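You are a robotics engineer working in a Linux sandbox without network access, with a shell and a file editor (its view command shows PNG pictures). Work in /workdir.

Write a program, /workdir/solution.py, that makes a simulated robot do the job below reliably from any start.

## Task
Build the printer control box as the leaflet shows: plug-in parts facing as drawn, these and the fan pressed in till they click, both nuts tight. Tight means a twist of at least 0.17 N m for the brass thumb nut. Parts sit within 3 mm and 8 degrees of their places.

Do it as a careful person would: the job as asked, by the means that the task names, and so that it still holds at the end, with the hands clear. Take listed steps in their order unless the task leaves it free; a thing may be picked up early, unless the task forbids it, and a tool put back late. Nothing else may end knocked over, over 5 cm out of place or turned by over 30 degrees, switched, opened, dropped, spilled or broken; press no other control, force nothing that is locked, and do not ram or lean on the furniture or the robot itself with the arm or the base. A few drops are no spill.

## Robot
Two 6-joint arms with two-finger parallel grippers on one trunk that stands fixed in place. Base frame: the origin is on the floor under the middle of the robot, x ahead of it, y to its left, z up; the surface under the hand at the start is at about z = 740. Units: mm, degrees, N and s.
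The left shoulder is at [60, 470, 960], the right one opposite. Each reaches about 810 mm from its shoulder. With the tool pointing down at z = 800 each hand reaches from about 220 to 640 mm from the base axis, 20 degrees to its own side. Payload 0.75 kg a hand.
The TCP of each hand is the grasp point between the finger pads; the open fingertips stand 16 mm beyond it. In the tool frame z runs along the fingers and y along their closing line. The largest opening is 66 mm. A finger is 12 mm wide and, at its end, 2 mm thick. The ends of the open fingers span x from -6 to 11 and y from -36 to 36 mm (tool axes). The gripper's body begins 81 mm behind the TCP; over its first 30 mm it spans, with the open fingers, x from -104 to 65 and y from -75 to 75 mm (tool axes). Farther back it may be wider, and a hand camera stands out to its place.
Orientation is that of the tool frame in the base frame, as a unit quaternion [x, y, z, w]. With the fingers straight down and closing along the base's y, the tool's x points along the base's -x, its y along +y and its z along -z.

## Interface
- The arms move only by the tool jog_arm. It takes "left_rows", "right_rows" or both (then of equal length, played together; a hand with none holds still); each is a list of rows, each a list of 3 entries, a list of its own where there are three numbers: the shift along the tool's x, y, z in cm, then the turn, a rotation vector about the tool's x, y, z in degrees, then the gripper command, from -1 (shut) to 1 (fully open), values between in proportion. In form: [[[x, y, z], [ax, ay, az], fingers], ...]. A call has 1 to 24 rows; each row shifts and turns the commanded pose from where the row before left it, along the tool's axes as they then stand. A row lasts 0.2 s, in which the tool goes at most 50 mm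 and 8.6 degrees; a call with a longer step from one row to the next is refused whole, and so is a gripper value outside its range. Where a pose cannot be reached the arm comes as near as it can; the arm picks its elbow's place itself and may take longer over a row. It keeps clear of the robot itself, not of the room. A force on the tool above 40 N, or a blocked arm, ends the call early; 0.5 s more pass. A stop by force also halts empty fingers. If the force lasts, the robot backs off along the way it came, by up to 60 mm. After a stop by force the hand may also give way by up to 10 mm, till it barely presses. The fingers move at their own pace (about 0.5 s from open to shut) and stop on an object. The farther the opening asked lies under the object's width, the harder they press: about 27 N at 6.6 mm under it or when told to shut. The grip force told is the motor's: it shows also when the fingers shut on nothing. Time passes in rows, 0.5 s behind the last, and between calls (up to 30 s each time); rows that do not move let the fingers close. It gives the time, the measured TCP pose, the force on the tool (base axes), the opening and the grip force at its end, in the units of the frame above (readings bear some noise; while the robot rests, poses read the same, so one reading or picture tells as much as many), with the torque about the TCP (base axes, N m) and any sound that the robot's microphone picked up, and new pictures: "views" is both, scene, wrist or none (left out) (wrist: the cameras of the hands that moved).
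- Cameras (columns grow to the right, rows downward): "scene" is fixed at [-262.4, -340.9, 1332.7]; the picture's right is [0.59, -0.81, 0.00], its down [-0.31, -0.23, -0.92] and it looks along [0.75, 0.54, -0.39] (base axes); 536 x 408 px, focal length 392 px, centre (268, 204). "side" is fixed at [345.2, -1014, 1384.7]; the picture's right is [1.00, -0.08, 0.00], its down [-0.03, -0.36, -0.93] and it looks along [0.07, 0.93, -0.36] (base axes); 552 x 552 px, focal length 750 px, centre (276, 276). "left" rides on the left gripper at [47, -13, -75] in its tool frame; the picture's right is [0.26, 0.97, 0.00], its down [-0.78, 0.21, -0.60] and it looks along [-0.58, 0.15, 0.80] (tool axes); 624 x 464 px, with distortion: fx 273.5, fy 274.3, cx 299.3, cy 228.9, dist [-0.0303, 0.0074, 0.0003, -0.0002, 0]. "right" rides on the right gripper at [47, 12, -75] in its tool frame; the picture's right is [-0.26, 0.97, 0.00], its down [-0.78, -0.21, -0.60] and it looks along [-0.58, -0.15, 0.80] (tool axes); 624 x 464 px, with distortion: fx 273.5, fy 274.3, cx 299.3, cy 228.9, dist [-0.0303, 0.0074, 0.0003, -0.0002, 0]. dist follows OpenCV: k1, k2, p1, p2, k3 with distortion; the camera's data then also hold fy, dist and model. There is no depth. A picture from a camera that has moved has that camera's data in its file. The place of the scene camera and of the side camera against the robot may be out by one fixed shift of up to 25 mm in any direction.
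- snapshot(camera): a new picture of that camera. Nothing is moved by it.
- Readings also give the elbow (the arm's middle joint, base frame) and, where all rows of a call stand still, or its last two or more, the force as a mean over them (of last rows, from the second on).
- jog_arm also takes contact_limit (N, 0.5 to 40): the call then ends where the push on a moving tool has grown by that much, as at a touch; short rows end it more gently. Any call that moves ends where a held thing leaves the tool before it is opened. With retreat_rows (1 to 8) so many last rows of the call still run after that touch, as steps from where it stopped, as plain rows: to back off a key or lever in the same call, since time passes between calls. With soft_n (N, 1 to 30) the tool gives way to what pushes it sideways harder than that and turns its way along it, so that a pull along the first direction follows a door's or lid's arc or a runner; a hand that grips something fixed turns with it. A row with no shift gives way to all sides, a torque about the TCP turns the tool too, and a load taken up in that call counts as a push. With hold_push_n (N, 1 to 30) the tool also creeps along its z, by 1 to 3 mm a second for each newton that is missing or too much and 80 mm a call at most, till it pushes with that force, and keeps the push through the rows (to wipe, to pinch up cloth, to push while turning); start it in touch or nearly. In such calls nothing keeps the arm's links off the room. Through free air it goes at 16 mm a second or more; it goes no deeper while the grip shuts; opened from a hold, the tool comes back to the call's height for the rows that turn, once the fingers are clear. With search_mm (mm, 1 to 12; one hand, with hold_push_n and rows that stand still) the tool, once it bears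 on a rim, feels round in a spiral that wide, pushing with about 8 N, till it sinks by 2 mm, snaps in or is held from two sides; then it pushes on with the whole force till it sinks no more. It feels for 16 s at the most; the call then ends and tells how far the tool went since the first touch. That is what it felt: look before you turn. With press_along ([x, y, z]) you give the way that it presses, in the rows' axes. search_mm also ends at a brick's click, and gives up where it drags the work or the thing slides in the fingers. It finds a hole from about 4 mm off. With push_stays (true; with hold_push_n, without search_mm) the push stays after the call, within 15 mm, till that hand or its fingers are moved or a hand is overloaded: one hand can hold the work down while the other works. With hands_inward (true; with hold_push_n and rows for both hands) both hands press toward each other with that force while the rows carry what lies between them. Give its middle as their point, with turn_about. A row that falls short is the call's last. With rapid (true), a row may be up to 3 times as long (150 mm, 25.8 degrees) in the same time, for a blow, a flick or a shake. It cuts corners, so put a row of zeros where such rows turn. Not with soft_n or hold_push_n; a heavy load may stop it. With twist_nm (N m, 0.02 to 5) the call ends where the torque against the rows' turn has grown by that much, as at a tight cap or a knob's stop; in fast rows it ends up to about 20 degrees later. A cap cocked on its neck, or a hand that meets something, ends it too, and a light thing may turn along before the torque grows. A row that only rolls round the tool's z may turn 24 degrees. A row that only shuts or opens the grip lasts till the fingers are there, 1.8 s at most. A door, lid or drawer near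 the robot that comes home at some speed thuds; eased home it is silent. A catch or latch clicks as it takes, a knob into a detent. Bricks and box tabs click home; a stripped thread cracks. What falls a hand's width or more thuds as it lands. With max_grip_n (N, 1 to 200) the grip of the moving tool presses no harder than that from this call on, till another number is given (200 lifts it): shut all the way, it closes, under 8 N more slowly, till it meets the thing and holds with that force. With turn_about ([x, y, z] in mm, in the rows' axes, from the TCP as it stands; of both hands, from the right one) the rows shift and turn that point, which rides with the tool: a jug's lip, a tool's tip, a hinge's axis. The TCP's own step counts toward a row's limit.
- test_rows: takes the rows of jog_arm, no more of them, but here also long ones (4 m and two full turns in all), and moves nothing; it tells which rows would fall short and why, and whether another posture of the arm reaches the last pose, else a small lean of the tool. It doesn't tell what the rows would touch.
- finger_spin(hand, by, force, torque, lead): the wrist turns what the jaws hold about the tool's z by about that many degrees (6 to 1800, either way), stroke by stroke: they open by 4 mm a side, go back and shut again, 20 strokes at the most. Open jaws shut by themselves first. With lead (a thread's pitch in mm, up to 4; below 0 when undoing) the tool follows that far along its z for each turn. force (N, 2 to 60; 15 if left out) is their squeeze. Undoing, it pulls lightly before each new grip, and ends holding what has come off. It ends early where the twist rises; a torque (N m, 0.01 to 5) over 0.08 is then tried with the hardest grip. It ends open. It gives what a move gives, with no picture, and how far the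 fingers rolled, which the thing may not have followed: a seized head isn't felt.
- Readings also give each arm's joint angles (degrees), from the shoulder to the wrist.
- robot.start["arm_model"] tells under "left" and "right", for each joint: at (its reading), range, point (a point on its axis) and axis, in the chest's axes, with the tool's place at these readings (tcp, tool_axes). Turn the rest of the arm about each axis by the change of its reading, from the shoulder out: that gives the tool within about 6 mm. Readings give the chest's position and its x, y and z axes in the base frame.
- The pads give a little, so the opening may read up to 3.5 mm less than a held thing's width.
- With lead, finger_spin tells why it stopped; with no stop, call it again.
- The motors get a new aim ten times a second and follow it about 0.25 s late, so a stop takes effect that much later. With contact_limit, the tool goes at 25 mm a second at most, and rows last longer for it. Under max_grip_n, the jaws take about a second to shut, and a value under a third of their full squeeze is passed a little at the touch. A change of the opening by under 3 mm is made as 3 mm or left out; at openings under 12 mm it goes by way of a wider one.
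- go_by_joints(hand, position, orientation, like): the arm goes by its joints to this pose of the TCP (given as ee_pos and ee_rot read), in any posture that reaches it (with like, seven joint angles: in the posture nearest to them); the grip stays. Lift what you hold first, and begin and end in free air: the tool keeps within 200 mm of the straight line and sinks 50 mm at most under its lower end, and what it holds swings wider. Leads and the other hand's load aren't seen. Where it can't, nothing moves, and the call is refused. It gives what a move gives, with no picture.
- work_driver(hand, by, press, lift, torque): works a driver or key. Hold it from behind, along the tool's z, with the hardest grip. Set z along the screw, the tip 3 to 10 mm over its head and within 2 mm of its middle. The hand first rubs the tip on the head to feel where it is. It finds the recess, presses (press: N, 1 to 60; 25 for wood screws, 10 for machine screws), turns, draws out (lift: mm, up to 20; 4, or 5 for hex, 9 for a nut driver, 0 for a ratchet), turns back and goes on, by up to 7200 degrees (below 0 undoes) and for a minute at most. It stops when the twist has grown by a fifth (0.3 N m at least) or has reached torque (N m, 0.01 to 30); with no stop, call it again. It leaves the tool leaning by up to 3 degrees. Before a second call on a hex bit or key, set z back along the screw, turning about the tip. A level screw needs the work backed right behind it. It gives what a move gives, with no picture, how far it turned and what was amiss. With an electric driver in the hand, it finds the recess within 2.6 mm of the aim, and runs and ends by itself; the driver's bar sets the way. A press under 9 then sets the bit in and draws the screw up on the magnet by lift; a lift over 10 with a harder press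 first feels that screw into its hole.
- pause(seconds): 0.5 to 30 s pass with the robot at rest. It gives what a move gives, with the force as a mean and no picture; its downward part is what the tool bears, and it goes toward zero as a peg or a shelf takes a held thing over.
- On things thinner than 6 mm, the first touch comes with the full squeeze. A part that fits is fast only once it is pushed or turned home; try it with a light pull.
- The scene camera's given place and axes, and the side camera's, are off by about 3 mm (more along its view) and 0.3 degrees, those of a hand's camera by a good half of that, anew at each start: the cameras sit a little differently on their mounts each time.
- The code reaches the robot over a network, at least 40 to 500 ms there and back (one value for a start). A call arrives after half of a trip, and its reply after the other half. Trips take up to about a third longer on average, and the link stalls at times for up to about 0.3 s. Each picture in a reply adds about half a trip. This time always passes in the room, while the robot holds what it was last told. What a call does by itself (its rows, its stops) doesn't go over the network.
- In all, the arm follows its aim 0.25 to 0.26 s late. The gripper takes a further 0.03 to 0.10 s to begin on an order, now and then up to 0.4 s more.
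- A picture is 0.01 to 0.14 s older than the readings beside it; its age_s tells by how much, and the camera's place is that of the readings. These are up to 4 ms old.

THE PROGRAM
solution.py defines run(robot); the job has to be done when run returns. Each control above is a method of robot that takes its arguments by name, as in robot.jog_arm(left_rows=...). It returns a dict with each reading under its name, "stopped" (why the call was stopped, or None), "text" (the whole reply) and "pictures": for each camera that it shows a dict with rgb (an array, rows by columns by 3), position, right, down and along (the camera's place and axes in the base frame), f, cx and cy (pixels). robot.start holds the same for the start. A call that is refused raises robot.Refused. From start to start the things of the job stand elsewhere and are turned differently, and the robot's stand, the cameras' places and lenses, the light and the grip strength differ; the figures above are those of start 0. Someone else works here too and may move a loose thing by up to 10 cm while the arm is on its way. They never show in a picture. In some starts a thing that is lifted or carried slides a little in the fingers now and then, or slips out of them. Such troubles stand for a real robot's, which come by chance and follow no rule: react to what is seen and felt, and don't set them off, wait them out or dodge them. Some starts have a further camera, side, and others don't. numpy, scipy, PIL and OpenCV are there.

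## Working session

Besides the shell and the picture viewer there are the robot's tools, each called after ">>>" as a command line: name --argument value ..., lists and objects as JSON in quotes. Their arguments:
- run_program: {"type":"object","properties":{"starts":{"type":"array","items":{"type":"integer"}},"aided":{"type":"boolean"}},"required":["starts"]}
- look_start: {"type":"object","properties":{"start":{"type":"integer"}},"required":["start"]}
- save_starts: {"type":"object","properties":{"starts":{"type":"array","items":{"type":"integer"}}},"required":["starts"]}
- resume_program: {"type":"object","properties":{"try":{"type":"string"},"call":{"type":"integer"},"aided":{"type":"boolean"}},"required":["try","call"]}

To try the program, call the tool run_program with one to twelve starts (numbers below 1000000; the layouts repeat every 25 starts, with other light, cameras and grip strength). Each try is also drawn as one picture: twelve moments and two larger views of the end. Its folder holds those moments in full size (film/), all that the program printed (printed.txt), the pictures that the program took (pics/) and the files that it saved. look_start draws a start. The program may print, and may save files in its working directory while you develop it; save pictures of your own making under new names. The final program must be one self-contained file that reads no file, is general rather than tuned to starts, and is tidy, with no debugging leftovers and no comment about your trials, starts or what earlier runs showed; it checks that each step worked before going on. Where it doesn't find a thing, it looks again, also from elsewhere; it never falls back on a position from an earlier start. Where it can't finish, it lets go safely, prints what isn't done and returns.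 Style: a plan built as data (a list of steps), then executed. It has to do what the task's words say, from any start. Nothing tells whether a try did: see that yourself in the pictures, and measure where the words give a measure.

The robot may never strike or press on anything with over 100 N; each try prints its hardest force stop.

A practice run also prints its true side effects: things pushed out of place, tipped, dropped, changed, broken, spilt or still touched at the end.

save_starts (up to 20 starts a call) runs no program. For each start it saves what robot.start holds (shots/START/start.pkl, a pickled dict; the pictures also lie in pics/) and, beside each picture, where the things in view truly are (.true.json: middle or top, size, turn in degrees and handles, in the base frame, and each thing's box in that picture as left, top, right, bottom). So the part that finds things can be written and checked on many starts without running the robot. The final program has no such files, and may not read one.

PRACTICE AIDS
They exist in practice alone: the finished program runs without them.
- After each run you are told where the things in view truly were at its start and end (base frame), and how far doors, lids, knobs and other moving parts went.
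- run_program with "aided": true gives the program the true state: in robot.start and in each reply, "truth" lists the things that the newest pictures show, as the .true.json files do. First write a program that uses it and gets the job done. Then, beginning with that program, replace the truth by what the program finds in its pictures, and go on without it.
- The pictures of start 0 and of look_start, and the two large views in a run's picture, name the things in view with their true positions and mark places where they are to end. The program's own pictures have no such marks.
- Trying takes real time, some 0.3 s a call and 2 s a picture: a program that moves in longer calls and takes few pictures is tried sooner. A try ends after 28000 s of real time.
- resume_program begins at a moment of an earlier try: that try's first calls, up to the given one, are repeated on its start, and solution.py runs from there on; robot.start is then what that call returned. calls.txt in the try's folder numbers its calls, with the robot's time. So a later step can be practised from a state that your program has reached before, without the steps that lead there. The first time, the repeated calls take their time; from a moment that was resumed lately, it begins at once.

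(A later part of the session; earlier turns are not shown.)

```bash
cd /workdir && cat src/j_builder.py
```

```text
# ---------------------------------------------------------------- handling the things

IN_HAND = spread((1.2, 0.3, 0.4), (1.5, 3, 1.5))
SLID_IN_HAND = spread((3, 0.3, 3), (1.5, 5, 1.5))
BOX_DRIFT = spread((1.5, 1.5, 0.3), (0.1, 0.1, 0.6))
# How far above its seat each thing first meets what takes it.
LEAD_IN = {"main board": 8, "hood": 14, "nut": 5, "fan": 9}
# Where to feel for an opening, along the tool's x and y.
FEELERS = [(0, 0), (1, 0), (-1, 0), (0, 0.9), (0, -0.9), (0, 0), (2.1, 0), (-2.1, 0)]
# The twists tried on a nut, in N m: the later ones are for a grip that slips before the first is reached.
NUT_TORQUES = (0.3, 0.3, 0.26, 0.26, 0.22, 0.22, 0.2, 0.2)
THREAD_PITCH = 1.0
ON_NUT = shift(z=21.5) @ DOWN
ROLL_RANGE = 160.0
# While it is filled, the middle of the case stands this far behind the bench's front edge, and this far from the robot.
FROM_EDGE, FROM_ROBOT = 68.0, 345.0
# The main board tips when it is pressed behind the line through its two rear pegs.
TIPPING_LINE = np.array(PEGS[:2])


def shown(fit):
    """Whether a picture bears a fit out; glare may wash the colours out and leave the edges."""
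    return fit.edges > 0.36 and fit.edges + 2 * fit.colours > 1.2


class Builder:
    def __init__(self, robot):
        self.robot, self.bench = robot, Bench()
        self.hands = [Hand(robot, name, self.bench) for name in ("left", "right")]
        self.case_home = None
        self.finder, self.planner = Finder(self.bench, self.hands), Planner(self.bench, self.hands)

    @property
    def case(self):
        return self.bench.one("case")

    @property
    def box_top(self):
        return max((thing for thing in self.bench.box() if thing.kind in BIG), key=lambda thing: thing.seat[2, 3])

    def see(self, hand, thing, T, covariance):
        """Where a loose thing is, seen from where the hand stands; None if it is not near T."""
        near = [other for other in self.bench.all(*SMALL) if other is not thing and norm(other.middle - thing.middle) < 60]
        view = hand.view(hand.shoot()).past(near, 1)
        fit = view.fit_closely(thing.shape, T, covariance, (14, 9, 5, 3, 2, 2))
        seen = Thing(thing.kind, fit.T)
        miss = np.r_[seen.middle - carry(T, thing.shape.middle), gap(T, fit.T)[3:]]
        log('see', thing.kind, fit.edges, fit.colours, miss, self.bench.rise_to_rest(seen))  # dev
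        dump('see', hand, thing, fit)  # dev
        if thing.kind == "nut":
            miss[3:] = angle(T[:3, 2], fit.T[:3, 2]), 180 * (neck_evidence(fit.T, [view]) < -0.08), 0
        elif thing.kind in SMALL:
            miss[3:] = gap(T, likeliest_turn(thing.shape, fit.T, [view]))[3:]
        if not shown(fit) or norm(miss[:3]) > 10 or norm(miss[3:]) > 14:
            return None
        # How far away a small part is shows as much in the level that it lies on as in its size.
        rise, sight = self.bench.rise_to_rest(seen), seen.middle - view.camera[:3, 3]
        resting = thing.kind in SMALL and thing.seat is None and -3 < rise < 6
        return pose(resting * rise / 2 * sight / sight[2]) @ fit.T

    def take_hold(self, thing, way):
        """Brings the fingers round a thing, looking twice on the way, and shuts them."""
        hand, T = self.finder.call(way.hand), thing.T
        out = way_out(T @ way.grasp)
        hand.set_jaws(min(way.opening + 14, FULL_OPENING))
        hover = next(pose(rise * out) for rise in HOVER + np.arange(0, 19, 6)
                     if rise > HOVER + 15 or hand.leeway(pose(rise * out) @ T @ way.grasp) > 8)
        self.bench.tried.append(T @ way.grasp)
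        hand.move(hover @ T @ way.grasp)
        for height, covariance in ((10, spread((3, 3, 2), (2, 2, 5))), (0, spread((1.5, 1.5, 1), (1, 1, 3)))):
            T = self.see(hand, thing, T, covariance)
            if T is None:
                hand.line(pose(HOVER * out) @ hand.tool)
                self.finder.find_again(thing)
                raise Trouble("the %s was not where it had been" % thing.kind)
            if height:
                hand.set_jaws(way.opening)
                if norm(gap(hand.tool, hover @ T @ way.grasp)[:2]) > 4:
                    hand.reach(hover @ T @ way.grasp, 3)
            hand.reach(pose(height * out) @ T @ way.grasp, 1.2 if height else 0.7)
        hand.set_jaws(0)
        thing.T, self.finder.shots = T, []
        log('grip', way.width, hand.opening)  # dev
        if not (way.width - 4.5 if way.rest is None else way.width / 2 - 1) < hand.opening < way.width + 2:
            self.release(hand, way.opening)
            self.finder.find_again(thing)
            raise Trouble("the %s was not gripped" % thing.kind)
        hand.held, hand.way, hand.grip = thing, way, inverse(way.grasp)
        hand.grip[[0, 2], 3] = (inverse(hand.tool) @ T)[[0, 2], 3]
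        return hand

    def release(self, hand, opening):
        hand.relax()
        if hand.held:
            hand.held.T = hand.tool @ hand.grip
        hand.set_jaws(opening)
        hand.held = None
        for rise in (7, HOVER - 7):
            hand.step(pose(rise * way_out(hand.tool)) @ hand.tool)

    def see_in_hand(self, hand, anew=False):
        """Measures how the held thing sits in the fingers, and gives the picture.

        A plug-in part is hard to tell from its socket, so its first measure stands unless it has plainly slid.
        """
        view, thing = hand.view(hand.shoot()), hand.held
        thing.T, view.aloft = hand.tool @ hand.grip, True
        pivot = carry(hand.tool, PINCH) - thing.T[:3, 3]
        near, slid = (view.fit_closely(thing.shape, thing.T, about(turned(covariance, hand.tool), pivot), reaches)
                      for covariance, reaches in ((IN_HAND, (8, 5, 3, 2, 2)), (SLID_IN_HAND, (16, 12, 8, 5, 3, 2, 2))))
        fit = slid if slid.edges > near.edges + 0.15 * anew else near
        kept = view.fit(thing.shape, thing.T, spread(0.1, 0.1), (2,)).edges
        moved = anew or thing.kind in LEAD_IN or kept < min(0.35 * hand.grip_edges, 0.45 * fit.edges)
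        log('in hand', 'NEW' if anew else 'SLID' if moved and norm(gap(thing.T, fit.T)) > 2 else '', kept, fit.edges, fit.colours, gap(hand.grip, inverse(hand.tool) @ fit.T) if moved else '', hand.opening)  # dev
        dump('hand', hand, thing, fit if moved else Fit(thing.T, None))  # dev
        if hand.opening < 0.4 * hand.way.width - 1 or (hand.opening < 1 and fit.colours < 0.5):
            hand.held = None
            self.finder.find_again(thing)
            raise Trouble("the %s slipped out of the fingers" % thing.kind)
        hand.grip_edges = fit.edges if moved else kept
        if moved:
            hand.grip, thing.T, hand.askew = inverse(hand.tool) @ fit.T, fit.T, fit.edges < 0.42
        return view

    def fit_box(self, view, covariance, covers):
        """The fit of the uppermost big thing in the case, or None if too little of it shows."""
        top = self.box_top
        view = view.past([part for part in self.bench.box() if part.kind in SMALL and part.seat[2, 3] >= top.seat[2, 3]]
                         + [*covers], 6)
        shape = SHAPES["slotted hood"] if top.kind == "hood" else top.shape
        coarse = view.fit(top.shape, top.T, covariance, (14, 9, 5, 3)).T
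        fits = [view.fit(shape, top.T, covariance, reaches, start) for reaches, start in (
            ((3, 2, 2), coarse), ((9, 5, 3, 2, 2), None), ((2, 2, 2), None))]
        return max(fits, key=lambda fit: fit.edges) if view.share(top.shape, top.T) > 0.15 else None

    def see_box(self, view, covariance, covers=()):
        """Measures where the case stands."""
        fit = self.fit_box(view, covariance, covers)
        if fit:
            log('box', self.box_top.kind, fit.edges, fit.colours, gap(self.box_top.T, fit.T))  # dev
            dump('box', LASTHAND[0], self.box_top, fit)  # dev
            if fit.edges < 0.33 or fit.colours < 0.5:
                raise Trouble("the case was not where it had been")
            self.bench.move_box(fit.T @ inverse(self.box_top.seat))

    def box_comes_along(self, hand):
        """Lifts the held thing a little, and tells whether what lies under it in the case rises with it."""
        hand.relax()
        for lift in (4.5, 3):
            hand.step(shift(z=lift) @ hand.tool)
            fit = self.fit_box(hand.view(hand.shoot()), spread((1.5, 1.5, 3), (3, 3, 1)), [hand.held])
            rise = carry(fit.T @ inverse(self.box_top.T), hand.held.T[:3, 3])[2] - hand.held.T[2, 3] if fit else 0
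            log('rose', rise, fit and fit.edges)  # dev
            if rise > 1.5:
                return True
        return False

    def pick_up(self, thing, way):
        hand = self.take_hold(thing, way)
        if thing.kind in SMALL and self.box_top.kind == "main board" and self.case.covers(thing.middle):
            tool = hand.tool
            self.see_box(hand.view(hand.shoot()), spread(5, 1.5), [thing])
            if self.box_comes_along(hand):
                hand.sink(tool, (3, 1, -1))
                self.release(hand, way.opening)
                self.finder.find_again(thing)
                raise Trouble("the %s was caught in the box" % thing.kind)
        for rise in (6, 22):
            hand.step(shift(z=rise) @ hand.tool)
        self.see_in_hand(hand, anew=True)
        return hand

    def set_down(self, hand, goal, rest):
        """Lets the held thing go at `goal`, and looks whether it has come to rest as expected."""
        def aim():
            tool = goal @ inverse(hand.grip)
            return tool if hand.reaches(tool, -2.5) and hand.leeway(shift(z=6) @ tool) > -3 else goal @ hand.way.grasp

        thing = hand.held
        hand.move(shift(z=15) @ aim())
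        self.see_in_hand(hand)
        tool = aim()
        with contextlib.suppress(Trouble):
            hand.reach(shift(z=4) @ tool, 1.5)
            hand.sink(tool, np.arange(2, -7, -1.2))
        self.release(hand, hand.way.width + 12)
        T = self.see(hand, thing, rest, spread(3, 5))
        thing.T = rest if T is None else nudge(rest, gap(rest, T) * (1, 1, 0, 0, 0, 1))
        if T is None:
            self.finder.find_again(thing)

    def move_aside(self, thing, keep_off):
        try:
            way = self.planner.way(thing, [], keep_off)
        except NoWay:
            way = self.planner.way(thing, [], keep_off, rough=True)
        self.set_down(self.pick_up(thing, way), way.goal, way.rest)

    def choose(self, kind, goals):
        """A loose thing of this kind and its way to the goals. One in the case comes first; one hemmed in is freed."""
        for _ in range(3):
            if not self.bench.loose(kind):
                self.finder.find_parts(kind)
            strays = [thing for thing in self.bench.loose(kind) if self.case.covers(thing.middle)]
            things = sorted(strays or self.bench.loose(kind), key=lambda thing: (
                angle(thing.T[:3, 2], UP) + 100 * len(self.bench.grips_tried(thing)) + norm(gap(thing.T, goals[0])[:3]) / 10))
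            if not things:
                raise Trouble("no %s was found" % kind)
            for thing in things:
                with contextlib.suppress(NoWay):
                    return thing, self.planner.way(thing, goals)
            if not any(self.make_room(thing) for thing in things):
                self.finder.find_again(things[0])
        raise Trouble("no hand could get a grip on the %s" % kind)

    def make_room(self, thing):
        """Moves a part to a free spot, or else the nearest part beside it; tells whether either could be."""
        for part in sorted(self.bench.loose(*SMALL), key=lambda part: norm(part.middle - thing.middle)):
            if norm(part.middle - thing.middle) < 55:
                with contextlib.suppress(NoWay):
                    self.move_aside(part, obstacle(thing.middle + box("black", 60, 60, 60)[1]))
                    return True
        return False

    def bring(self, kind, seat):
        """Gets a loose thing of this kind into a hand that can build it in; gives the hand and the seat it is held for."""
        for _ in range(6):
            case = levelled(self.case.T, BENCH)
            self.bench.move_box(case)
            thing, way = self.choose(kind, [case @ seat @ turn(z=yaw) for yaw in range(0, 360, SYMMETRY.get(kind, 360))])
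            if kind in BIG:
                # A big thing will hide the case, which is therefore measured beforehand in the same posture.
                self.hover(way.hand, shift(z=17) @ way.goal @ way.grasp)
            hand = self.pick_up(thing, way)
            if way.rest is None:
                return hand, inverse(case) @ way.goal
            self.set_down(hand, way.goal, way.rest)
            self.bench.tried.pop()
        raise Trouble("the %s could not be turned the right way up" % kind)

    def hover(self, hand, tool):
        """Measures the box from above a tool pose in it, and gives that pose as it then stands."""
        in_case = inverse(self.case.T) @ tool
        self.finder.call(hand).jaws = FULL_OPENING
        hand.move(shift(z=HOVER) @ tool)
        self.see_box(hand.view(hand.shoot()), spread(5, 1.5))
        return self.case.T @ in_case

    def enter(self, hand, seat, went_in):
        """Lines the held thing up over its seat and feels round there till `went_in` says so; gives the tool's goal."""
        def aim():
            tool = self.case.T @ seat @ inverse(hand.grip)
            if hand.askew or not hand.reaches(tool, -2.5):
                raise Trouble("the %s lay askew in the fingers" % thing.kind)
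            return tool

        thing = hand.held
        rim = LEAD_IN.get(thing.kind, SOCKET_DEPTH)
        hand.move(shift(z=rim + 22) @ aim())
        self.see_box(self.see_in_hand(hand), spread(5, 1.5), [thing])
        for feeler in np.array(FEELERS) * (1 if thing.kind in SMALL else 2.5):
            hand.reach(shift(z=rim + 6) @ aim(), 1.5)
            self.see_box(self.see_in_hand(hand), BOX_DRIFT, [thing])
            tool = shift(*(unit(hand.tool[:2, :2].T).T @ feeler)) @ aim()
            hand.reach(shift(z=rim + 2) @ tool, 0.6)
            log('feeler', feeler)  # dev
            if went_in(hand, tool, rim):
                thing.seat = seat
                return tool
        raise Trouble("the %s did not go in" % thing.kind)

    def drops_on(self, hand, tool, rim):
        """Lowers a thing that goes on without force, and lifts it again if it is held up."""
        height = hand.sink(tool, np.arange(rim, -1.5, -1.5), 4)
        hand.shoot(); log('entered', hand.held.kind, rim - height, 'true', true_gap(hand.held, inverse(self.case.T) @ tool @ hand.grip, self.case))  # dev
        if height > 3:
            hand.step(shift(z=5) @ hand.tool)
        return height <= 3

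    def catches(self, hand, tool, rim):
        """Lowers and presses a push fit. In doubt it is lifted a little: a socket that has caught it comes along."""
        hand.clicked = False
        depth = rim - hand.sink(tool, np.arange(rim, rim - 6.5, -1.5), 3.5)
        hand.shoot(); log('entered', hand.held.kind, depth, 'true', true_gap(hand.held, inverse(self.case.T) @ tool @ hand.grip, self.case))  # dev
        hand.press_till_click(tool, 28 if depth > 0.4 else 14, 1.8)
        if hand.clicked or depth > 1.2:
            return True
        if not self.box_comes_along(hand):
            return False
        hand.sink(tool, np.arange(rim, rim - 6.5, -1.5), 3.5)
        hand.press_till_click(tool, 28, 1.8)
        return True

    def confirm(self, hand, thing):
        """Checks by a picture that a thing is on its seat; gives how far above that it seems to stand."""
        hand.set_jaws(FULL_OPENING)
        view = hand.view(hand.shoot())
        seat, thing.seat = thing.seat, None
        with contextlib.suppress(Trouble):
            self.see_box(view, spread(3, 1), [thing])
        T = self.case.T @ seat
        fit = view.fit_closely(thing.shape, T, spread((0.7, 0.7, 3), 4), (12, 8, 5, 3, 2, 2))
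        miss = gap(T, fit.T)
        log('confirm', thing.kind, fit.edges, fit.colours, miss, 'true', true_gap(thing, seat, self.case))  # dev
        dump('seat', hand, thing, fit)  # dev
        level = norm(miss[3:5]) < (15 if thing.kind in SMALL else 2.5)
        if not (shown(fit) and level and norm(miss[:2]) < 4 and -4 < miss[2] < 6.5):
            self.finder.find_again(thing)
            raise Trouble("the %s was not on its seat" % thing.kind)
        thing.T, thing.seat = T, seat
        return miss[2]

    def slide_box(self, handle, offset):
        """Slides the case over the bench, holding it by this part."""
        self.bench.move_box(levelled(self.case.T, BENCH))
        way = self.planner.way(handle, [pose(offset) @ handle.T])
        hand = self.take_hold(handle, way)
        hand.line(pose(offset) @ hand.tool)
        self.release(hand, way.opening + 8)
        self.bench.move_box(handle.T @ inverse(handle.seat))
        self.find_box()

    def find_box(self):
        top = self.box_top
        self.finder.find_again(top)
        self.bench.move_box(levelled(top.T @ inverse(top.seat), BENCH))

    # ------------------------------------------------------------ the steps

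    def look_over_bench(self):
        self.bench.things.clear()
        self.finder.survey()
        self.case.seat, self.case_home = pose(), self.case.T[:3, 3]
        self.finder.find_parts(*SMALL)

    def draw_case_near(self):
        place = max(self.bench.front + FROM_EDGE, FROM_ROBOT)
        offset = np.r_[place - self.case.T[0, 3], 0, 0]
        corners = carry(self.case.T, self.case.shape.corners)
        lane = obstacle(np.r_[corners, corners + offset])
        for thing in self.bench.loose(*SMALL):
            if lane.shape.distance(carry(thing.T, thing.shape.corners), FAR).min() < 6:
                self.move_aside(thing, lane)
        self.slide_box(self.case, offset)
        if abs(self.case.T[0, 3] - place) > 20:
            raise Trouble("the case did not come along")

    def lay_on(self, kind, seat):
        hand, seat = self.bring(kind, seat)
        thing = hand.held
        hand.sink(self.enter(hand, seat, self.drops_on), (-1, -2.5))
        self.release(hand, hand.way.width + 8)
        self.confirm(hand, thing)

    def plug_in(self, kind, seat):
        part = self.bench.built_in(kind, seat) or self.standing_in(kind, seat)
        if not part:
            hand, seat = self.bring(kind, seat)
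            part = hand.held
            self.enter(hand, seat, self.catches)
            self.release(hand, hand.way.width + 6)
            part.clicked, part.T = hand.clicked, self.case.T @ seat
            hand.shoot(); log('released', part.clicked, true_gap(part, seat, self.case))  # dev
        if not part.clicked:
            self.press_home(part)

    def standing_in(self, kind, seat):
        """A part entered as loose that stands in the mouth of this socket, and is now entered as built in."""
        for part, yaw in itertools.product(self.bench.loose(kind), range(0, 360, SYMMETRY.get(kind, 360))):
            miss = gap(self.case.T @ seat @ turn(z=yaw), part.T)
            if norm(miss[:2]) < 4 and miss[2] < LEAD_IN.get(kind, SOCKET_DEPTH) - 1 and norm(miss[3:]) < 15:
                part.seat = seat @ turn(z=yaw)
                return part

    def pressing_poses(self, part):
        """Tool poses with the fingertips on top of a seated part, and their opening.

        The fan is pressed on its frame. Where the main board would tip, one finger holds it down by its heat sink.
        """
        a = b = part.seat[:2, 3] + (0, 2 * (part.kind == "driver"))
        if part.kind == "fan":
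            a, b = a - (18, 0), b + (18, 0)
        elif np.linalg.det(a - TIPPING_LINE) > 0 < a[0]:
            b = np.array([-4, -1])
        opening = max(round(norm(b - a)) - 2, 0)
        closing = heading(b - a) if opening else PINCHES[part.kind][0].closing
        top = self.case.T @ shift(*(a + b) / 2, part.seat[2, 3] + 2 * part.shape.half[2]) @ turn(z=closing - 90)
        return np.array([top @ turn(z=towards) @ turn(y=lean) @ turn(z=side - towards) @ DOWN @ pose(-FINGER_TIP)
                         for towards in range(0, 360, 180 if opening else 30)
                         for lean in range(0, 40, 5) for side in (0, 180)]), opening

    def press_home(self, part):
        """Presses with the fingertips on a part that stands in its socket, till it clicks."""
        tools, opening = self.pressing_poses(part)
        hand, tool = self.planner.reach_down(tools, opening)
        tool = self.hover(hand, tool)
        hand.set_jaws(opening)
        hand.clicked = False
        rim = LEAD_IN.get(part.kind, SOCKET_DEPTH)
        hand.reach(shift(z=rim + 2) @ tool, 0.7)
        hand.sink(tool, np.arange(rim, -5, -1.5))
        hand.press_till_click(tool, 36, 4)
        height = hand.tool[2, 3] - tool[2, 3]  # dev
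        self.release(hand, opening)
        part.clicked = hand.clicked
        hand.shoot(); log('pressed home', part.clicked, height, true_gap(part, part.seat, self.case))  # dev
        if not part.clicked:
            self.finder.find_again(part)
            raise Trouble("the %s did not click" % part.kind)

    def grip_nut(self, hand, nut, along):
        """Winds the open hand all the way back and shuts it on a nut, with the nut this far along the tool's x."""
        hand.relax()
        hand.set_jaws(38)
        hand.roll(-ROLL_RANGE, 22)
        for _ in range(3):
            T = self.see(hand, nut, nut.T, spread((3, 3, 1.5), (1, 1, 15)))
            if T is None:
                raise Trouble("the nut was not seen on its stud")
            nut.T = T
            tool = pose(T[:3, 3]) @ turn(z=heading(-hand.tool[:3, 0])) @ ON_NUT @ shift(-along)
            if norm(gap(hand.tool, tool)[:3] * (1, 1, 0.6)) < 1.2:
                break
            hand.reach(tool, 0.7)
        hand.set_jaws(0)
        hand.press(hand.tool, 4)

    def screw_tight(self, seat):
        """Runs a nut down in long strokes, then twists it till it has twice withstood more than what is tight."""
        nut = self.bench.built_in("nut", seat)
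        hand, tool = self.planner.reach_down(np.array([nut.T @ turn(z=yaw) @ ON_NUT for yaw in range(0, 360, 30)]), 38)
        hand.reach(shift(z=3) @ self.hover(hand, tool))
        for _ in range(9):
            self.grip_nut(hand, nut, 2.0)
            stroke, resisted = hand.roll(ROLL_RANGE, 6, twist_nm=0.12)
            nut.seat = seat @ shift(z=max(nut.seat[2, 3] - seat[2, 3] - THREAD_PITCH * stroke / 360, 0))
            log('stroke', stroke, hand.opening, hand.reply[hand.name + '_wrist_force'], 'true', true_gap(nut, seat, self.case))  # dev
            if resisted:
                break
        withstood = 0
        for torque in NUT_TORQUES:
            if withstood < 2:
                self.grip_nut(hand, nut, FINGER_TIP[0])
                withstood += hand.twist(torque)
                log('twisted', torque, withstood, hand.joints[5])  # dev
        self.release(hand, 38)
        if self.confirm(hand, nut) + nut.seat[2, 3] - seat[2, 3] > 3 or withstood < 2:
            raise Trouble("the nut did not come tight on the hood")

    def put_box_back(self):
        self.slide_box(self.box_top, (self.case_home - self.case.T[:3, 3]) * (1, 1, 0))
        if norm(self.case_home - self.case.T[:3, 3]) > 30:
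            raise Trouble("the box did not come along")

    def clear_hands(self):
        for hand in self.hands:
            if hand.held and hand.held.seat is None:
                self.see_in_hand(hand)
                self.set_down(hand, hand.way.start, hand.way.start)
            elif hand.held or hand.leeway(hand.tool) < 5:
                self.release(hand, min(hand.opening + 12, FULL_OPENING))
        for hand in self.hands:
            hand.park()

    def recover(self):
        """Gets ready for a new attempt: nothing in the hands, and the case's place known."""
        self.clear_hands()
        if self.bench.box():
            self.find_box()
```

```bash
cd /workdir && cat src/f_bench.py src/g_hand.py src/k_plan.py && cat ld.py
```

```text
# ---------------------------------------------------------------- what stands on the bench

BENCH = 740.0
FAR = 45.0
FLAT_TOPS = {"module board": 8, "hood board": 8, "case": 6, "main board": 0, "hood": 33}


class Trouble(Exception):
    """A step did not work this time."""


class NoWay(Trouble):
    """No grasp takes a thing where it is to go."""


class Thing:
    def __init__(self, kind, T, shape=None):
        self.kind, self.T, self.shape = kind, T, shape or SHAPES[kind]
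        self.seat = None
        self.clicked = False

    @property
    def middle(self):
        return carry(self.T, self.shape.middle)

    def covers(self, points, margin=0):
        """Whether these points lie over or under the thing, which stands upright, or this near to it."""
        return (np.abs((points[..., :2] - self.T[:2, 3]) @ self.T[:2, :2]) < self.shape.half[:2] + margin).all(-1)


def obstacle(corners):
    return Thing("obstacle", pose(), Shape([("black", np.asarray(corners, float))], 20.0))


class Bench:
    """The things as they were last seen. A part that is built in has a seat: its pose in the case."""

    def __init__(self):
        self.things = []
        self.obstacles = [obstacle(box("black", (-200, 165), 1400, (0, 850))[1])]
        self.front = 0.0
        self.tried = []

    def all(self, *kinds):
        return [thing for thing in self.things if thing.kind in kinds]

    def one(self, kind):
        return self.all(kind)[0]

    def others(self, *without):
        return [thing for thing in self.things if thing not in without]

    def box(self):
        """The case and all that is built into it."""
        return [thing for thing in self.things if thing.seat is not None]

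    def loose(self, *kinds):
        return [thing for thing in self.all(*kinds) if thing.seat is None]

    def built_in(self, kind, seat):
        """The thing of this kind that is on or over this seat, if there is one."""
        return next((thing for thing in self.box() if thing.kind == kind and norm(gap(thing.seat, seat)[:2]) < 1), None)

    def grips_tried(self, thing):
        """The tool poses of the grips that came to nothing where this thing lies."""
        return [tool for tool in self.tried if norm(carry(tool, FINGER_TIP) - thing.middle) < 25]

    def move_box(self, T):
        for thing in self.box():
            thing.T = T @ thing.seat

    def room(self, points, without=(), floor=BENCH):
        """How far each point is from the nearest thing, up to FAR."""
        room = np.minimum(points[:, 2] - floor, FAR)
        for thing in self.others(*without) + self.obstacles:
            room = np.minimum(room, thing.shape.distance((points - thing.T[:3, 3]) @ thing.T[:3, :3], FAR))
        return room

    def level(self, points):
        """The height of the uppermost flat top at each point."""
        levels = np.full(np.shape(points)[:-1], BENCH)
        for thing in self.all(*FLAT_TOPS):
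            levels = np.maximum(levels, thing.covers(points) * (thing.T[2, 3] + FLAT_TOPS[thing.kind]))
        return levels

    def rise_to_rest(self, thing):
        """How far a thing has to be raised for it just to touch the flat top that it seems to lie on."""
        lowest = min(carry(thing.T, thing.shape.corners), key=lambda corner: corner[2])
        return min(self.level(np.array([lowest, thing.middle])) - lowest[2], key=abs)


# ---------------------------------------------------------------- moving and looking with one hand

JOINT_RANGE = np.array([[-100, -70, 25, -120, 16, -168], [100, 66, 165, 120, 121, 168]])
GRIPPER_BLOCKS = [((-22, 22), (-75, 75), (-100, -66)), ((44, 62), (-22, 22), (-92, -74)),
                  ((-104, -50), (-22, 22), (-135, -103)), ((-45, 28), (-35, 35), (-190, -100))]
Shot = namedtuple("Shot", "hand image reading opening")


@functools.lru_cache(maxsize=None)
def hand_points(opening):
    """Points all over the fingers and the gripper, and the room that each of them needs."""
    points, needs = [], []
    for z in (16.6, 14.5, 12, 9, 6, 2, -2, -7, -12, -18, -25, -32, -40, -50, -60):
        low, high, inner, outer = (np.interp(z, (-40, 16.6), ends) for ends in ((-22, -1), (23, 8.8), (5.7, 0), (27, 2.1)))
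        for x, y, side in itertools.product(np.linspace(low, high, 6), np.linspace(inner, outer, 3), (-1, 1)):
            points.append((x, side * (y + opening / 2), z))
            needs.append(0.07 * (16.6 - z))
    for spans in GRIPPER_BLOCKS:
        block = list(itertools.product(*(np.linspace(a, b, int((b - a) / 19) + 2) for a, b in spans)))
        points += block
        needs += [8.0] * len(block)
    return np.array(points), np.array(needs)


def spare_range(q):
    """How far these joint angles are from the nearest end of their working range."""
    return np.minimum(q - JOINT_RANGE[0], JOINT_RANGE[1] - q).min(-1)


class Hand(Arm):
    """An arm with its camera, which keeps itself and what it holds clear of the things on the bench."""

    def __init__(self, robot, name, bench):
        super().__init__(robot, name)
        self.bench = bench
        self.camera = Camera(robot.start["pictures"][name], self.tool)
        self.held = self.grip = self.way = None
        self.grip_edges, self.askew = 0.0, False
        self.home = shift(290, 0.95 * self.chain.shoulder[1], BENCH + 220) @ DOWN

    def shoot(self):
        self.take(self.robot.pause(seconds=0.5))
        rgb = self.robot.snapshot(camera=self.name)["pictures"][self.name]["rgb"]
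        return Shot(self, self.camera.lens.straighten(rgb), self.reading, self.opening)

    def view(self, shot):
        camera = self.camera
        return View(camera.lens, shot.image * camera.gain, self.chain.forward(shot.reading + self.offsets) @ camera.mount,
                    camera.hidden(shot.opening))

    def reaches(self, T, margin=0):
        return spare_range(self.chain.solve(T)) >= margin

    def leeway(self, T):
        """The least spare room round the hand and its load with the tool at T."""
        points, needs = hand_points(round(max(self.opening, self.jaws)))
        if self.held:
            load = carry(self.grip, self.held.shape.points[::5])
            points, needs = np.r_[points, load], np.r_[needs, np.zeros(len(load))]
        return (self.bench.room(carry(T, points), [self.held]) - needs).min()

    def route(self, T):
        """Joint angles that lead to T, over the lowest arch that gains room as it leaves its two ends."""
        ends = [(end, self.leeway(end)) for end in (self.tool, T)]
        for lift in (0, 20, 45, 80, 130, 190):
            level = max(self.tool[2, 3], T[2, 3]) + lift - 20
            path = [np.clip(self.chain.solve(shift(z=level - end[2, 3]) @ end), *JOINT_RANGE)
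                    for end, _ in ends if lift and level > end[2, 3] + 5] + [self.chain.solve(T)]
            between = [self.chain.forward(q) for a, b in zip([self.joints] + path, path)
                       for q in np.linspace(a, b, int(np.abs((b - a) / (2, 2, 3, 5, 5, 12)).max()) + 3)[1:-1]]
            if all(self.leeway(here) + 2 >= min(28, *(room + 0.25 * norm(here[:3, 3] - end[:3, 3]) for end, room in ends))
                   for here in between):
                break
        return path

    def move(self, T):
        while not self.follow(self.route(T)):
            if self.held or "left the tool" not in self.reply["stopped"]:
                raise Trouble("the %s arm was stopped on its way" % self.name)

    def line(self, T):
        """Moves the tool straight to T."""
        twist = gap(self.tool, T)
        shares = np.linspace(0, 1, int(norm(twist[:3]) / 12) + 2)[1:]
        return self.follow([self.chain.solve(nudge(self.tool, share * twist)) for share in shares])

    def reach(self, T, tolerance=1.0):
        """Steps through free air to T and corrects what the fingertips missed it by; height counts half."""
        for last in (False, False, False, True):
            arrived = self.step(T, free=True)
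            miss = carry(T, FINGER_TIP) - carry(self.tool, FINGER_TIP)
            if not arrived or (self.push > 11 and miss[2] < -3) or (last and miss[2] < -5):
                raise Trouble("the %s hand met something on its way" % self.name)
            if norm(miss * (1, 1, 0.5)) < tolerance:
                break
        log('   reach', 4 if last else 1, miss, self.more_lead[1:3] * 10, self.more_slack[1:3] * 10)  # dev

    def sink(self, T, heights, strain=1.8):
        """Steps down through these heights above T till the hand is held up by this much; gives the height reached."""
        for height in heights:
            before = self.tool[2, 3]
            self.step(shift(z=height) @ T)
            log('   sink', height, gap(T, self.tool)[:3], self.reply[self.name + '_wrist_force'][2])  # dev
            if self.tool[2, 3] - T[2, 3] > height + strain and before - self.tool[2, 3] < 0.6:
                break
        return self.tool[2, 3] - T[2, 3]

    def park(self):
        if norm(gap(self.tool, self.home)) > 25:
            self.move(self.home)

    def viewpoints(self, point, distance):
        """The tool poses in reach that show the point from this distance, and the directions they see it from."""
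        outward = heading(point - self.chain.shoulder)
        leans = np.array([turn(z=outward) @ turn(y=-lean) @ turn(x=side)
                          for lean in (-15, 0, 15, 30, 45) for side in (-30, -15, 0, 15, 30)])
        aims = carry(self.camera.mount, distance * unit(np.array([(0, -0.45, 1), (0, -0.12, 1)])))
        rolls = np.array([turn(z=roll) @ DOWN @ pose(-aim) for roll in range(0, 360, 20) for aim in aims])
        poses = (pose(point) @ leans[:, None] @ rolls).reshape(-1, 4, 4)
        poses = poses[self.reaches(poses)]
        return poses, unit((poses @ self.camera.mount)[:, :3, 3] - point)

    def travel(self, poses):
        """A measure of the way to each pose, about in seconds."""
        return np.abs((self.chain.solve(poses) - self.joints) / (25, 25, 30, 40, 40, 40)).max(-1)

    def shoot_from(self, poses, costs):
        """Takes a picture from the cheapest of these poses that has room."""
        self.jaws = 0 if self.held else FULL_OPENING
        for T in poses[np.argsort(costs)]:
            if self.leeway(T) > 20:
                self.move(T)
                return self.shoot()
        raise Trouble("there is no free place to look from")


# ---------------------------------------------------------------- the plan

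Step = namedtuple("Step", "words action details")
ATTEMPTS = 8
BOARD_SEAT = shift(z=13.6)
HOOD_SEAT = shift(z=16)
HOOD_TOP = HOOD_SEAT @ shift(z=33)
THREAD_START = shift(z=6)
PLUG_INS = [("driver", "X"), ("driver", "Y"), ("driver", "Z"), ("driver", "E"), ("radio", "RADIO"),
            ("red fuse", "10A"), ("blue fuse", "15A"), ("green plug", "POWER"), ("orange plug", "HEAT")]
NUTS = [(side, HOOD_TOP @ shift(*post)) for side, post in zip(("left", "right"), POSTS)]
PLAN = [
    Step("look over the bench", Builder.look_over_bench, ()),
    Step("draw the case within reach", Builder.draw_case_near, ()),
    Step("lay the main board on its pins", Builder.lay_on, ("main board", BOARD_SEAT)),
    *[Step("plug the %s into socket %s" % (kind, name), Builder.plug_in, (kind, BOARD_SEAT @ shift(*SOCKETS[name][1:3])))
      for kind, name in PLUG_INS],
    Step("put the hood on", Builder.lay_on, ("hood", HOOD_SEAT)),
    *[step for side, seat in NUTS for step in (
        Step("set a nut on the %s stud" % side, Builder.lay_on, ("nut", seat @ THREAD_START)),
        Step("screw the %s nut tight" % side, Builder.screw_tight, (seat,)))],
    Step("press the fan into the hood", Builder.plug_in, ("fan", HOOD_TOP)),
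    Step("slide the box back to its place", Builder.put_box_back, ()),
    Step("take the hands clear", Builder.clear_hands, ()),
]


def carry_out(builder, step):
    """Tries a step till its checks pass; gives None, or what went wrong last."""
    trouble = None
    builder.bench.tried.clear()
    for _ in range(ATTEMPTS):
        try:
            if trouble:
                print("Trying again to %s, as %s." % (step.words, trouble))
                builder.recover()
            return step.action(builder, *step.details)
        except Exception as error:
            log('TROUBLE', error if isinstance(error, Trouble) else 'ERR ' + traceback.format_exc()[-700:])  # dev
            trouble = str(error)
    return trouble


def run(robot):
    builder = Builder(robot)
    for number, step in enumerate(PLAN):
        if skip(builder, number): continue  # dev
        trouble = carry_out(builder, step)
        if trouble:
            carry_out(builder, PLAN[-1])
            print("Stopped, as %s. Not done: %s." % (trouble, "; ".join(left.words for left in PLAN[number:-1])))
            return
    print("The control box is built.")
import glob
for _f in sorted(glob.glob('/workdir/src/*.py')): exec(compile(open(_f).read(),_f,'exec'))
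if 'run' not in globals(): run=None
exec(open('/workdir/exp/dev.py').read())
exec(open('/workdir/exp/vt.py').read())
np.set_printoptions(precision=1)
import os; os.path.exists('/workdir/v/a.png') and os.remove('/workdir/v/a.png')
```

```bash
cd /workdir && cat src/e_arm.py src/c_models.py
```

```text
# ---------------------------------------------------------------- the arms

# How far a joint's command must lead it before it moves: for friction, for friction under load and for
# sag, the last two for each metre of the hand's lever about the joint.
FRICTION = np.array([0.15, 0.38, 0.05, 0.15, 0.22, 0.19])
LOAD_FRICTION = np.array([0, 1.6, 1.37, 0, 0, 0])
SAG = np.array([0, 2.93, 1.0, 4.0, 0, 0])
STIFFNESS = np.array([150, 220, 340, 80, 135, 11])  # N m for each radian
JOINTS = [0, 1, 3, 4, 5, 6]


class Arm:
    """One arm. `reading` and `command` are the motors' angles; poses going in and out are true ones."""

    def __init__(self, robot, name):
        self.robot, self.name = robot, name
        shoulder = np.add(robot.start["chest position"], robot.start["arm_model"][name]["point"][1])
        self.chain = Chain(np.round(shoulder), -1 if name == "left" else 1)
        self.offsets = np.zeros(6)
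        self.more_lead, self.more_slack = np.zeros(6), np.zeros(6)
        self.clicked = False
        self.take(robot.start)
        self.command, self.jaws = self.reading, self.opening

    def take(self, reply):
        """Takes the readings from a reply and tells whether the call ran to its end."""
        self.reply = reply
        self.clicked |= any(sound in reply["text"] for sound in ("snap", "click"))
        self.opening = reply[self.name + "_opening"]
        coarse = np.array(reply[self.name + "_joint angles"])[JOINTS]
        miss = reply[self.name + "_ee_pos"] - self.chain.forward(coarse)[:3, 3]
        self.reading = coarse + np.linalg.pinv(self.chain.jacobian(coarse)[:3]) @ miss
        if reply["stopped"]:
            self.command = self.reading
        return not reply["stopped"]

    @property
    def joints(self):
        return self.reading + self.offsets

    @property
    def push(self):
        return self.reply[self.name + "_wrist_force"][2]

    @property
    def tool(self):
        return self.chain.forward(self.joints)

    def send(self, command):
        """Gives the motors an absolute command near by, which is truer than rows are."""
        goal = self.chain.forward(command)
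        try:
            reply = self.robot.go_by_joints(hand=self.name, position=goal[:3, 3].tolist(),
                                            orientation=Rotation.from_matrix(goal[:3, :3]).as_quat().tolist(),
                                            like=self.reply[self.name + "_joint angles"])
        except self.robot.Refused:
            return self.play([command])
        self.command = command
        return self.take(reply)

    def play(self, commands, pace=8.0, **options):
        """Sends the motors through these angles in short rows that turn the tool by `pace` at most."""
        rows, here = [], self.chain.forward(self.command)
        for command in commands:
            change = command - self.command
            speeds = [self.chain.jacobian(q) @ change for q in np.linspace(self.command, command, 4)]
            count = int(max(max(norm(v[:3]) / 42, norm(v[3:]) / pace) for v in speeds)) + 1
            for q in np.linspace(self.command, command, count + 1)[1:]:
                step, here = inverse(here) @ self.chain.forward(q), self.chain.forward(q)
                rows.append([*np.round([step[:3, 3] / 10, rotvec(step)], 7).tolist(), min(2 * self.jaws / FULL_OPENING - 1, 1)])
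            self.command = command
        for first in range(0, len(rows), 24):
            if not self.take(self.robot.jog_arm(**{self.name + "_rows": rows[first:first + 24]}, **options)):
                return False
        return True

    def lead(self, q, change):
        """How far each command has to be ahead of its joint for the joint to make this change."""
        levers = -np.degrees(self.chain.jacobian(q, (0, 0, -110))[2]) / 1000
        slack = FRICTION + LOAD_FRICTION * np.abs(levers) + self.more_slack
        return np.clip(change / 0.05, -1, 1) * slack - SAG * levers + self.more_lead

    def follow(self, path):
        """Moves through these true joint angles; where a joint turns about, its slack is taken up first."""
        commands = [self.command]
        for before, q in zip([self.joints] + path, path):
            taut = before - self.offsets + self.lead(before, q - before)
            if np.abs(taut - commands[-1]).max() > 0.7:
                commands.append(taut)
            commands.append(q - self.offsets + self.lead(q, q - before))
        return self.play(commands[1:])

    def step(self, T, free=False):
        """Moves the tool a short way to T. A step through free air also shows how great the slack is."""
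        q = self.chain.solve(T)
        change, far = q - self.joints, norm(gap(self.tool, T)[:3]) > 5
        lead, lag = self.lead(q, change), self.command - self.reading
        if far and np.abs(lead - lag)[:3].max() > 0.6:
            self.send(self.command + 0.8 * (lead - lag))
        arrived = self.send(q - self.offsets + lead)
        if free and arrived and self.push < 8:
            shortfall = 0.25 * np.clip(q - self.joints, -0.4, 0.4) * (np.abs(change) > 0.1) * (np.abs(change) < 4)
            self.more_lead += shortfall
            self.more_slack += shortfall * np.sign(change)
        return arrived

    def press(self, T, force):
        """Presses down on what the fingertips bear on, plumb with T, each joint giving its due share."""
        here, below = (self.chain.solve(shift(z=self.tool[2, 3] - T[2, 3] - drop) @ T) for drop in (0, 1))
        torques = -force * np.degrees(self.chain.jacobian(here, FINGER_TIP)[2]) / 1000
        command = below - self.offsets + self.lead(here, 2 * (below - here)) + np.degrees(torques / STIFFNESS)
        return self.play(np.linspace(self.command, command, 4)[1:])

    def press_till_click(self, T, most, stray):
        """Presses harder and harder till a click is heard, the push reads `most`, or the hand strays this far aside."""
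        for force in range(6, 50, 3):
            miss = carry(self.tool, FINGER_TIP) - carry(T, FINGER_TIP)
            if self.clicked or self.push > most or norm(miss[:2]) > stray or miss[2] < -4 or not self.press(T, force):
                break
            log('   pressed', force, gap(T, self.tool)[:3], self.reply[self.name + '_wrist_force'], self.clicked)  # dev

    def roll(self, to, pace, **options):
        """Rolls the wrist to this angle about the tool's z; gives how far it went and whether it was stopped."""
        before = self.joints[5]
        ended = self.play([np.r_[self.command[:5], self.chain.sense * to - self.offsets[5]]], pace, **options)
        return abs(self.joints[5] - before), not ended

    def twist(self, torque):
        """Turns the fingertips slowly about their middle by up to 60 degrees; tells whether this torque ended it."""
        rows = {self.name + "_rows": [[[0, 0, 0], [0, 0, 2.5], -1]] * 24}
        self.take(self.robot.jog_arm(**rows, turn_about=[FINGER_TIP[0], 0, 0], twist_nm=torque))
        return "torque" in (self.reply["stopped"] or "")

    def relax(self):
        """Takes the strain off the joints without moving them."""
        self.send(self.reading + self.lead(self.joints, np.zeros(6)))

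    def set_jaws(self, opening):
        self.jaws = opening
        self.play([self.command])


# ---------------------------------------------------------------- the things of the job
# Each thing has its origin in the middle of its underside (the main board: of its upper face),
# x to the right as drawn in the leaflet, y to the back and z up.

PEGS = [(-64, 44), (64, 14), (-64, -44), (64, -44)]
POSTS = [(-83, 0), (83, 0)]
RADIO_NEST = shift(102, -61, 8)
SOCKET_DEPTH = 6.0
SOCKETS = {  # colour, x, y, pocket along x, pocket along y
    "X": ("black", -42, 32, 8.6, 18.6), "Y": ("black", -14, 32, 8.6, 18.6),
    "Z": ("black", 14, 32, 8.6, 18.6), "E": ("black", 42, 32, 8.6, 18.6),
    "RADIO": ("black", -45, 0, 18.6, 5.0),
    "10A": ("red", -48, -32, 4.4, 15.6), "15A": ("blue", -24, -32, 4.4, 15.6),
    "POWER": ("green", 8, -34, 19.6, 8.6), "HEAT": ("orange", 42, -34, 10.6, 8.6),
}


def board_solids():
    solids = [box("circuit", 140, 100, (-1.6, 0)), box("grey", 26, 14, (0, 20)), box("black", (30, 44), 14, (0, 1)),
              box("grey", (-70, -58), (-24, -12), (0, 7))]
    solids += [prism("grey", 57, y, (0, 9), 3.4) for y in (-8.5, -20.5)]
    solids += [prism("black", x, y, (0, 0.05), 2.75, 8) for x, y in PEGS]
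    for colour, x, y, length, width in SOCKETS.values():
        solids += frame(colour, x, y, (0, SOCKET_DEPTH), length, width, 2)
    return solids


def case_solids():
    solids = [box("black", 184, 109, (0, 6))] + frame("black", 0, 0, (0, 16), 184, 109, 3)
    for x, y in POSTS:
        solids += [prism("black", x, y, (6, 46), 6), prism("grey", x, y, (46, 58), 3)]
    for x, y in PEGS:
        solids += [prism("brass", x, y, (6, 12), 4.5, 6), prism("grey", x, y, (12, 19), 2, 6)]
    return solids


def hood_solids():
    solids = [box("grey", 190, 115, (0, 33)), prism("black", 0, 0, (33, 33.05), 17.5, 16)]
    solids += frame("grey", 0, 0, (33, 42), 40.6, 40.6, 3)
    return solids + [prism("black", x, y, (33, 33.05), 3.7) for x, y in POSTS]


def slot_solids():
    return [box("black", (side * x - 1.2, side * x + 1.2), y, (33, 33.05))
            for side in (-1, 1) for x in range(32, 63, 6) for y in ((-45, -23), (23, 45))]


def module_board_solids():
    solids = [box("fibre", 250, 200, (0, 8))] + [box("grey", (x - 3, x + 3), (-2, 80), (8, 16)) for x in (-45, 45)]
    for k, pocket in enumerate([(9.5, 19.5)] * 4 + [(5, 16.5)] * 2 + [(19.5, 6)]):
        solids += frame("grey", 33.5 * k - 99, -61, (8, 12.5), *pocket, 2)
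    return solids


def hood_board_solids():
    return ([box("fibre", 250, 200, (0, 8))] + [prism("grey", x, -66, (8, 14), 2.5, 6) for x in (58, 104)]
            + frame("grey", -95, -66, (8, 14), 20.5, 9.5, 2) + frame("grey", -51, -66, (8, 14), 11.5, 9.5, 2))


def foot(colour, length, width, height):
    """The block of a plug-in part that goes into the socket, bevelled below."""
    return colour, np.r_[box(colour, length, width, (0.8, height))[1], box(colour, length - 1.2, width - 1.2, [0])[1]]


def fuse_solids(colour):
    blades = [box("steel", 4.1, sorted((s * 1.9, s * 7)), (0.8, 8)) for s in (-1, 1)]
    return [foot(colour, 4, 15, 8), box(colour, 5, 19, (8, 19))] + blades


def plug_solids(colour, length, poles):
    solids = [foot(colour, length - 2, 8, 8), box(colour, length, 12, (8, 21))]
    for x in 5.08 * (np.arange(poles) - (poles - 1) / 2):
        solids += [prism("grey", x, 0, (21, 21.1), 1.8, 8), box("black", (x - 1.7, x + 1.7), (-6.1, -6), (11.3, 16.3))]
    return solids


def fan_solids():
    dots = [prism("grey", x, y, (20, 20.1), 2, 8) for x in (-16, 16) for y in (-16, 16)]
    return [box("black", 40, 40, (0, 20)), prism("grey", 0, 0, (20, 20.1), 7.1, 16)] + dots


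SHAPES = {
    "module board": Shape(module_board_solids(), 3.0),
    "hood board": Shape(hood_board_solids(), 3.0),
    "case": Shape(case_solids(), 2.0),
    "main board": Shape(board_solids(), 2.0),
    "hood": Shape(hood_solids(), 2.0),
    "slotted hood": Shape(hood_solids() + slot_solids(), 2.0),
    "vents": Shape([box("black", x, y, (33, 33.1)) for x in ((-70, -30), (30, 70)) for y in ((-46, -22), (22, 46))], 20.0),
    "driver": Shape([foot("black", 8, 18, 9), box("purple", 15, 21, (9, 10.6)), box("blue", 13.8, (-4, 9.5), (10.6, 21)),
                     prism("grey", 0, -7.5, (10.6, 12.1), 2.3, 8)], sunk=SOCKET_DEPTH),
    "radio": Shape([foot("black", 18, 4.4, 8), box("black", 21, 1.7, (8, 28)),
                    box("steel", 13.6, (-3.4, -0.85), (9.5, 20))], sunk=SOCKET_DEPTH),
    "red fuse": Shape(fuse_solids("red"), sunk=SOCKET_DEPTH),
    "blue fuse": Shape(fuse_solids("blue"), sunk=SOCKET_DEPTH),
    "green plug": Shape(plug_solids("green", 21, 4), sunk=SOCKET_DEPTH),
    "orange plug": Shape(plug_solids("orange", 12, 2), sunk=SOCKET_DEPTH),
    "nut": Shape([prism("brass", 0, 0, (0, 4), 7), prism("brass", 0, 0, (4, 14), 12),
                  prism("black", 0, 0, (-0.05, 14.05), 3.25)]),
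    "fan": Shape(fan_solids(), 1.5),
}

# A finger in the tool's frame, y counted from its gripping face.
FINGER_TIP = np.array([3.9, 0.0, 16.6])
FINGER_EDGES = [((-1, 0.05, 16.6), (8.8, 0.1, 16.6), 8), ((-1, 0.05, 16.6), (-21.4, 5.7, -40), 16),
                ((8.8, 2.1, 16.6), (14.1, 13.9, -10), 16)]
FINGER_HULLS = [
    np.array([(-1, 0, 16.6), (8.8, 0, 16.6), (-1, 2.1, 16.6), (8.8, 2.1, 16.6),
              (-21.4, 5.7, -40), (-21.4, 27, -40), (20, 5.7, -40), (20, 27, -40)]),
    np.array([(16.7 + 10 * np.cos(a), y, -48 + 10 * np.sin(a)) for a in np.arange(12) * np.pi / 6 for y in (5, 28)]),
    box("black", (-22, 23), (5.7, 28), (-66, -40))[1],
]
```

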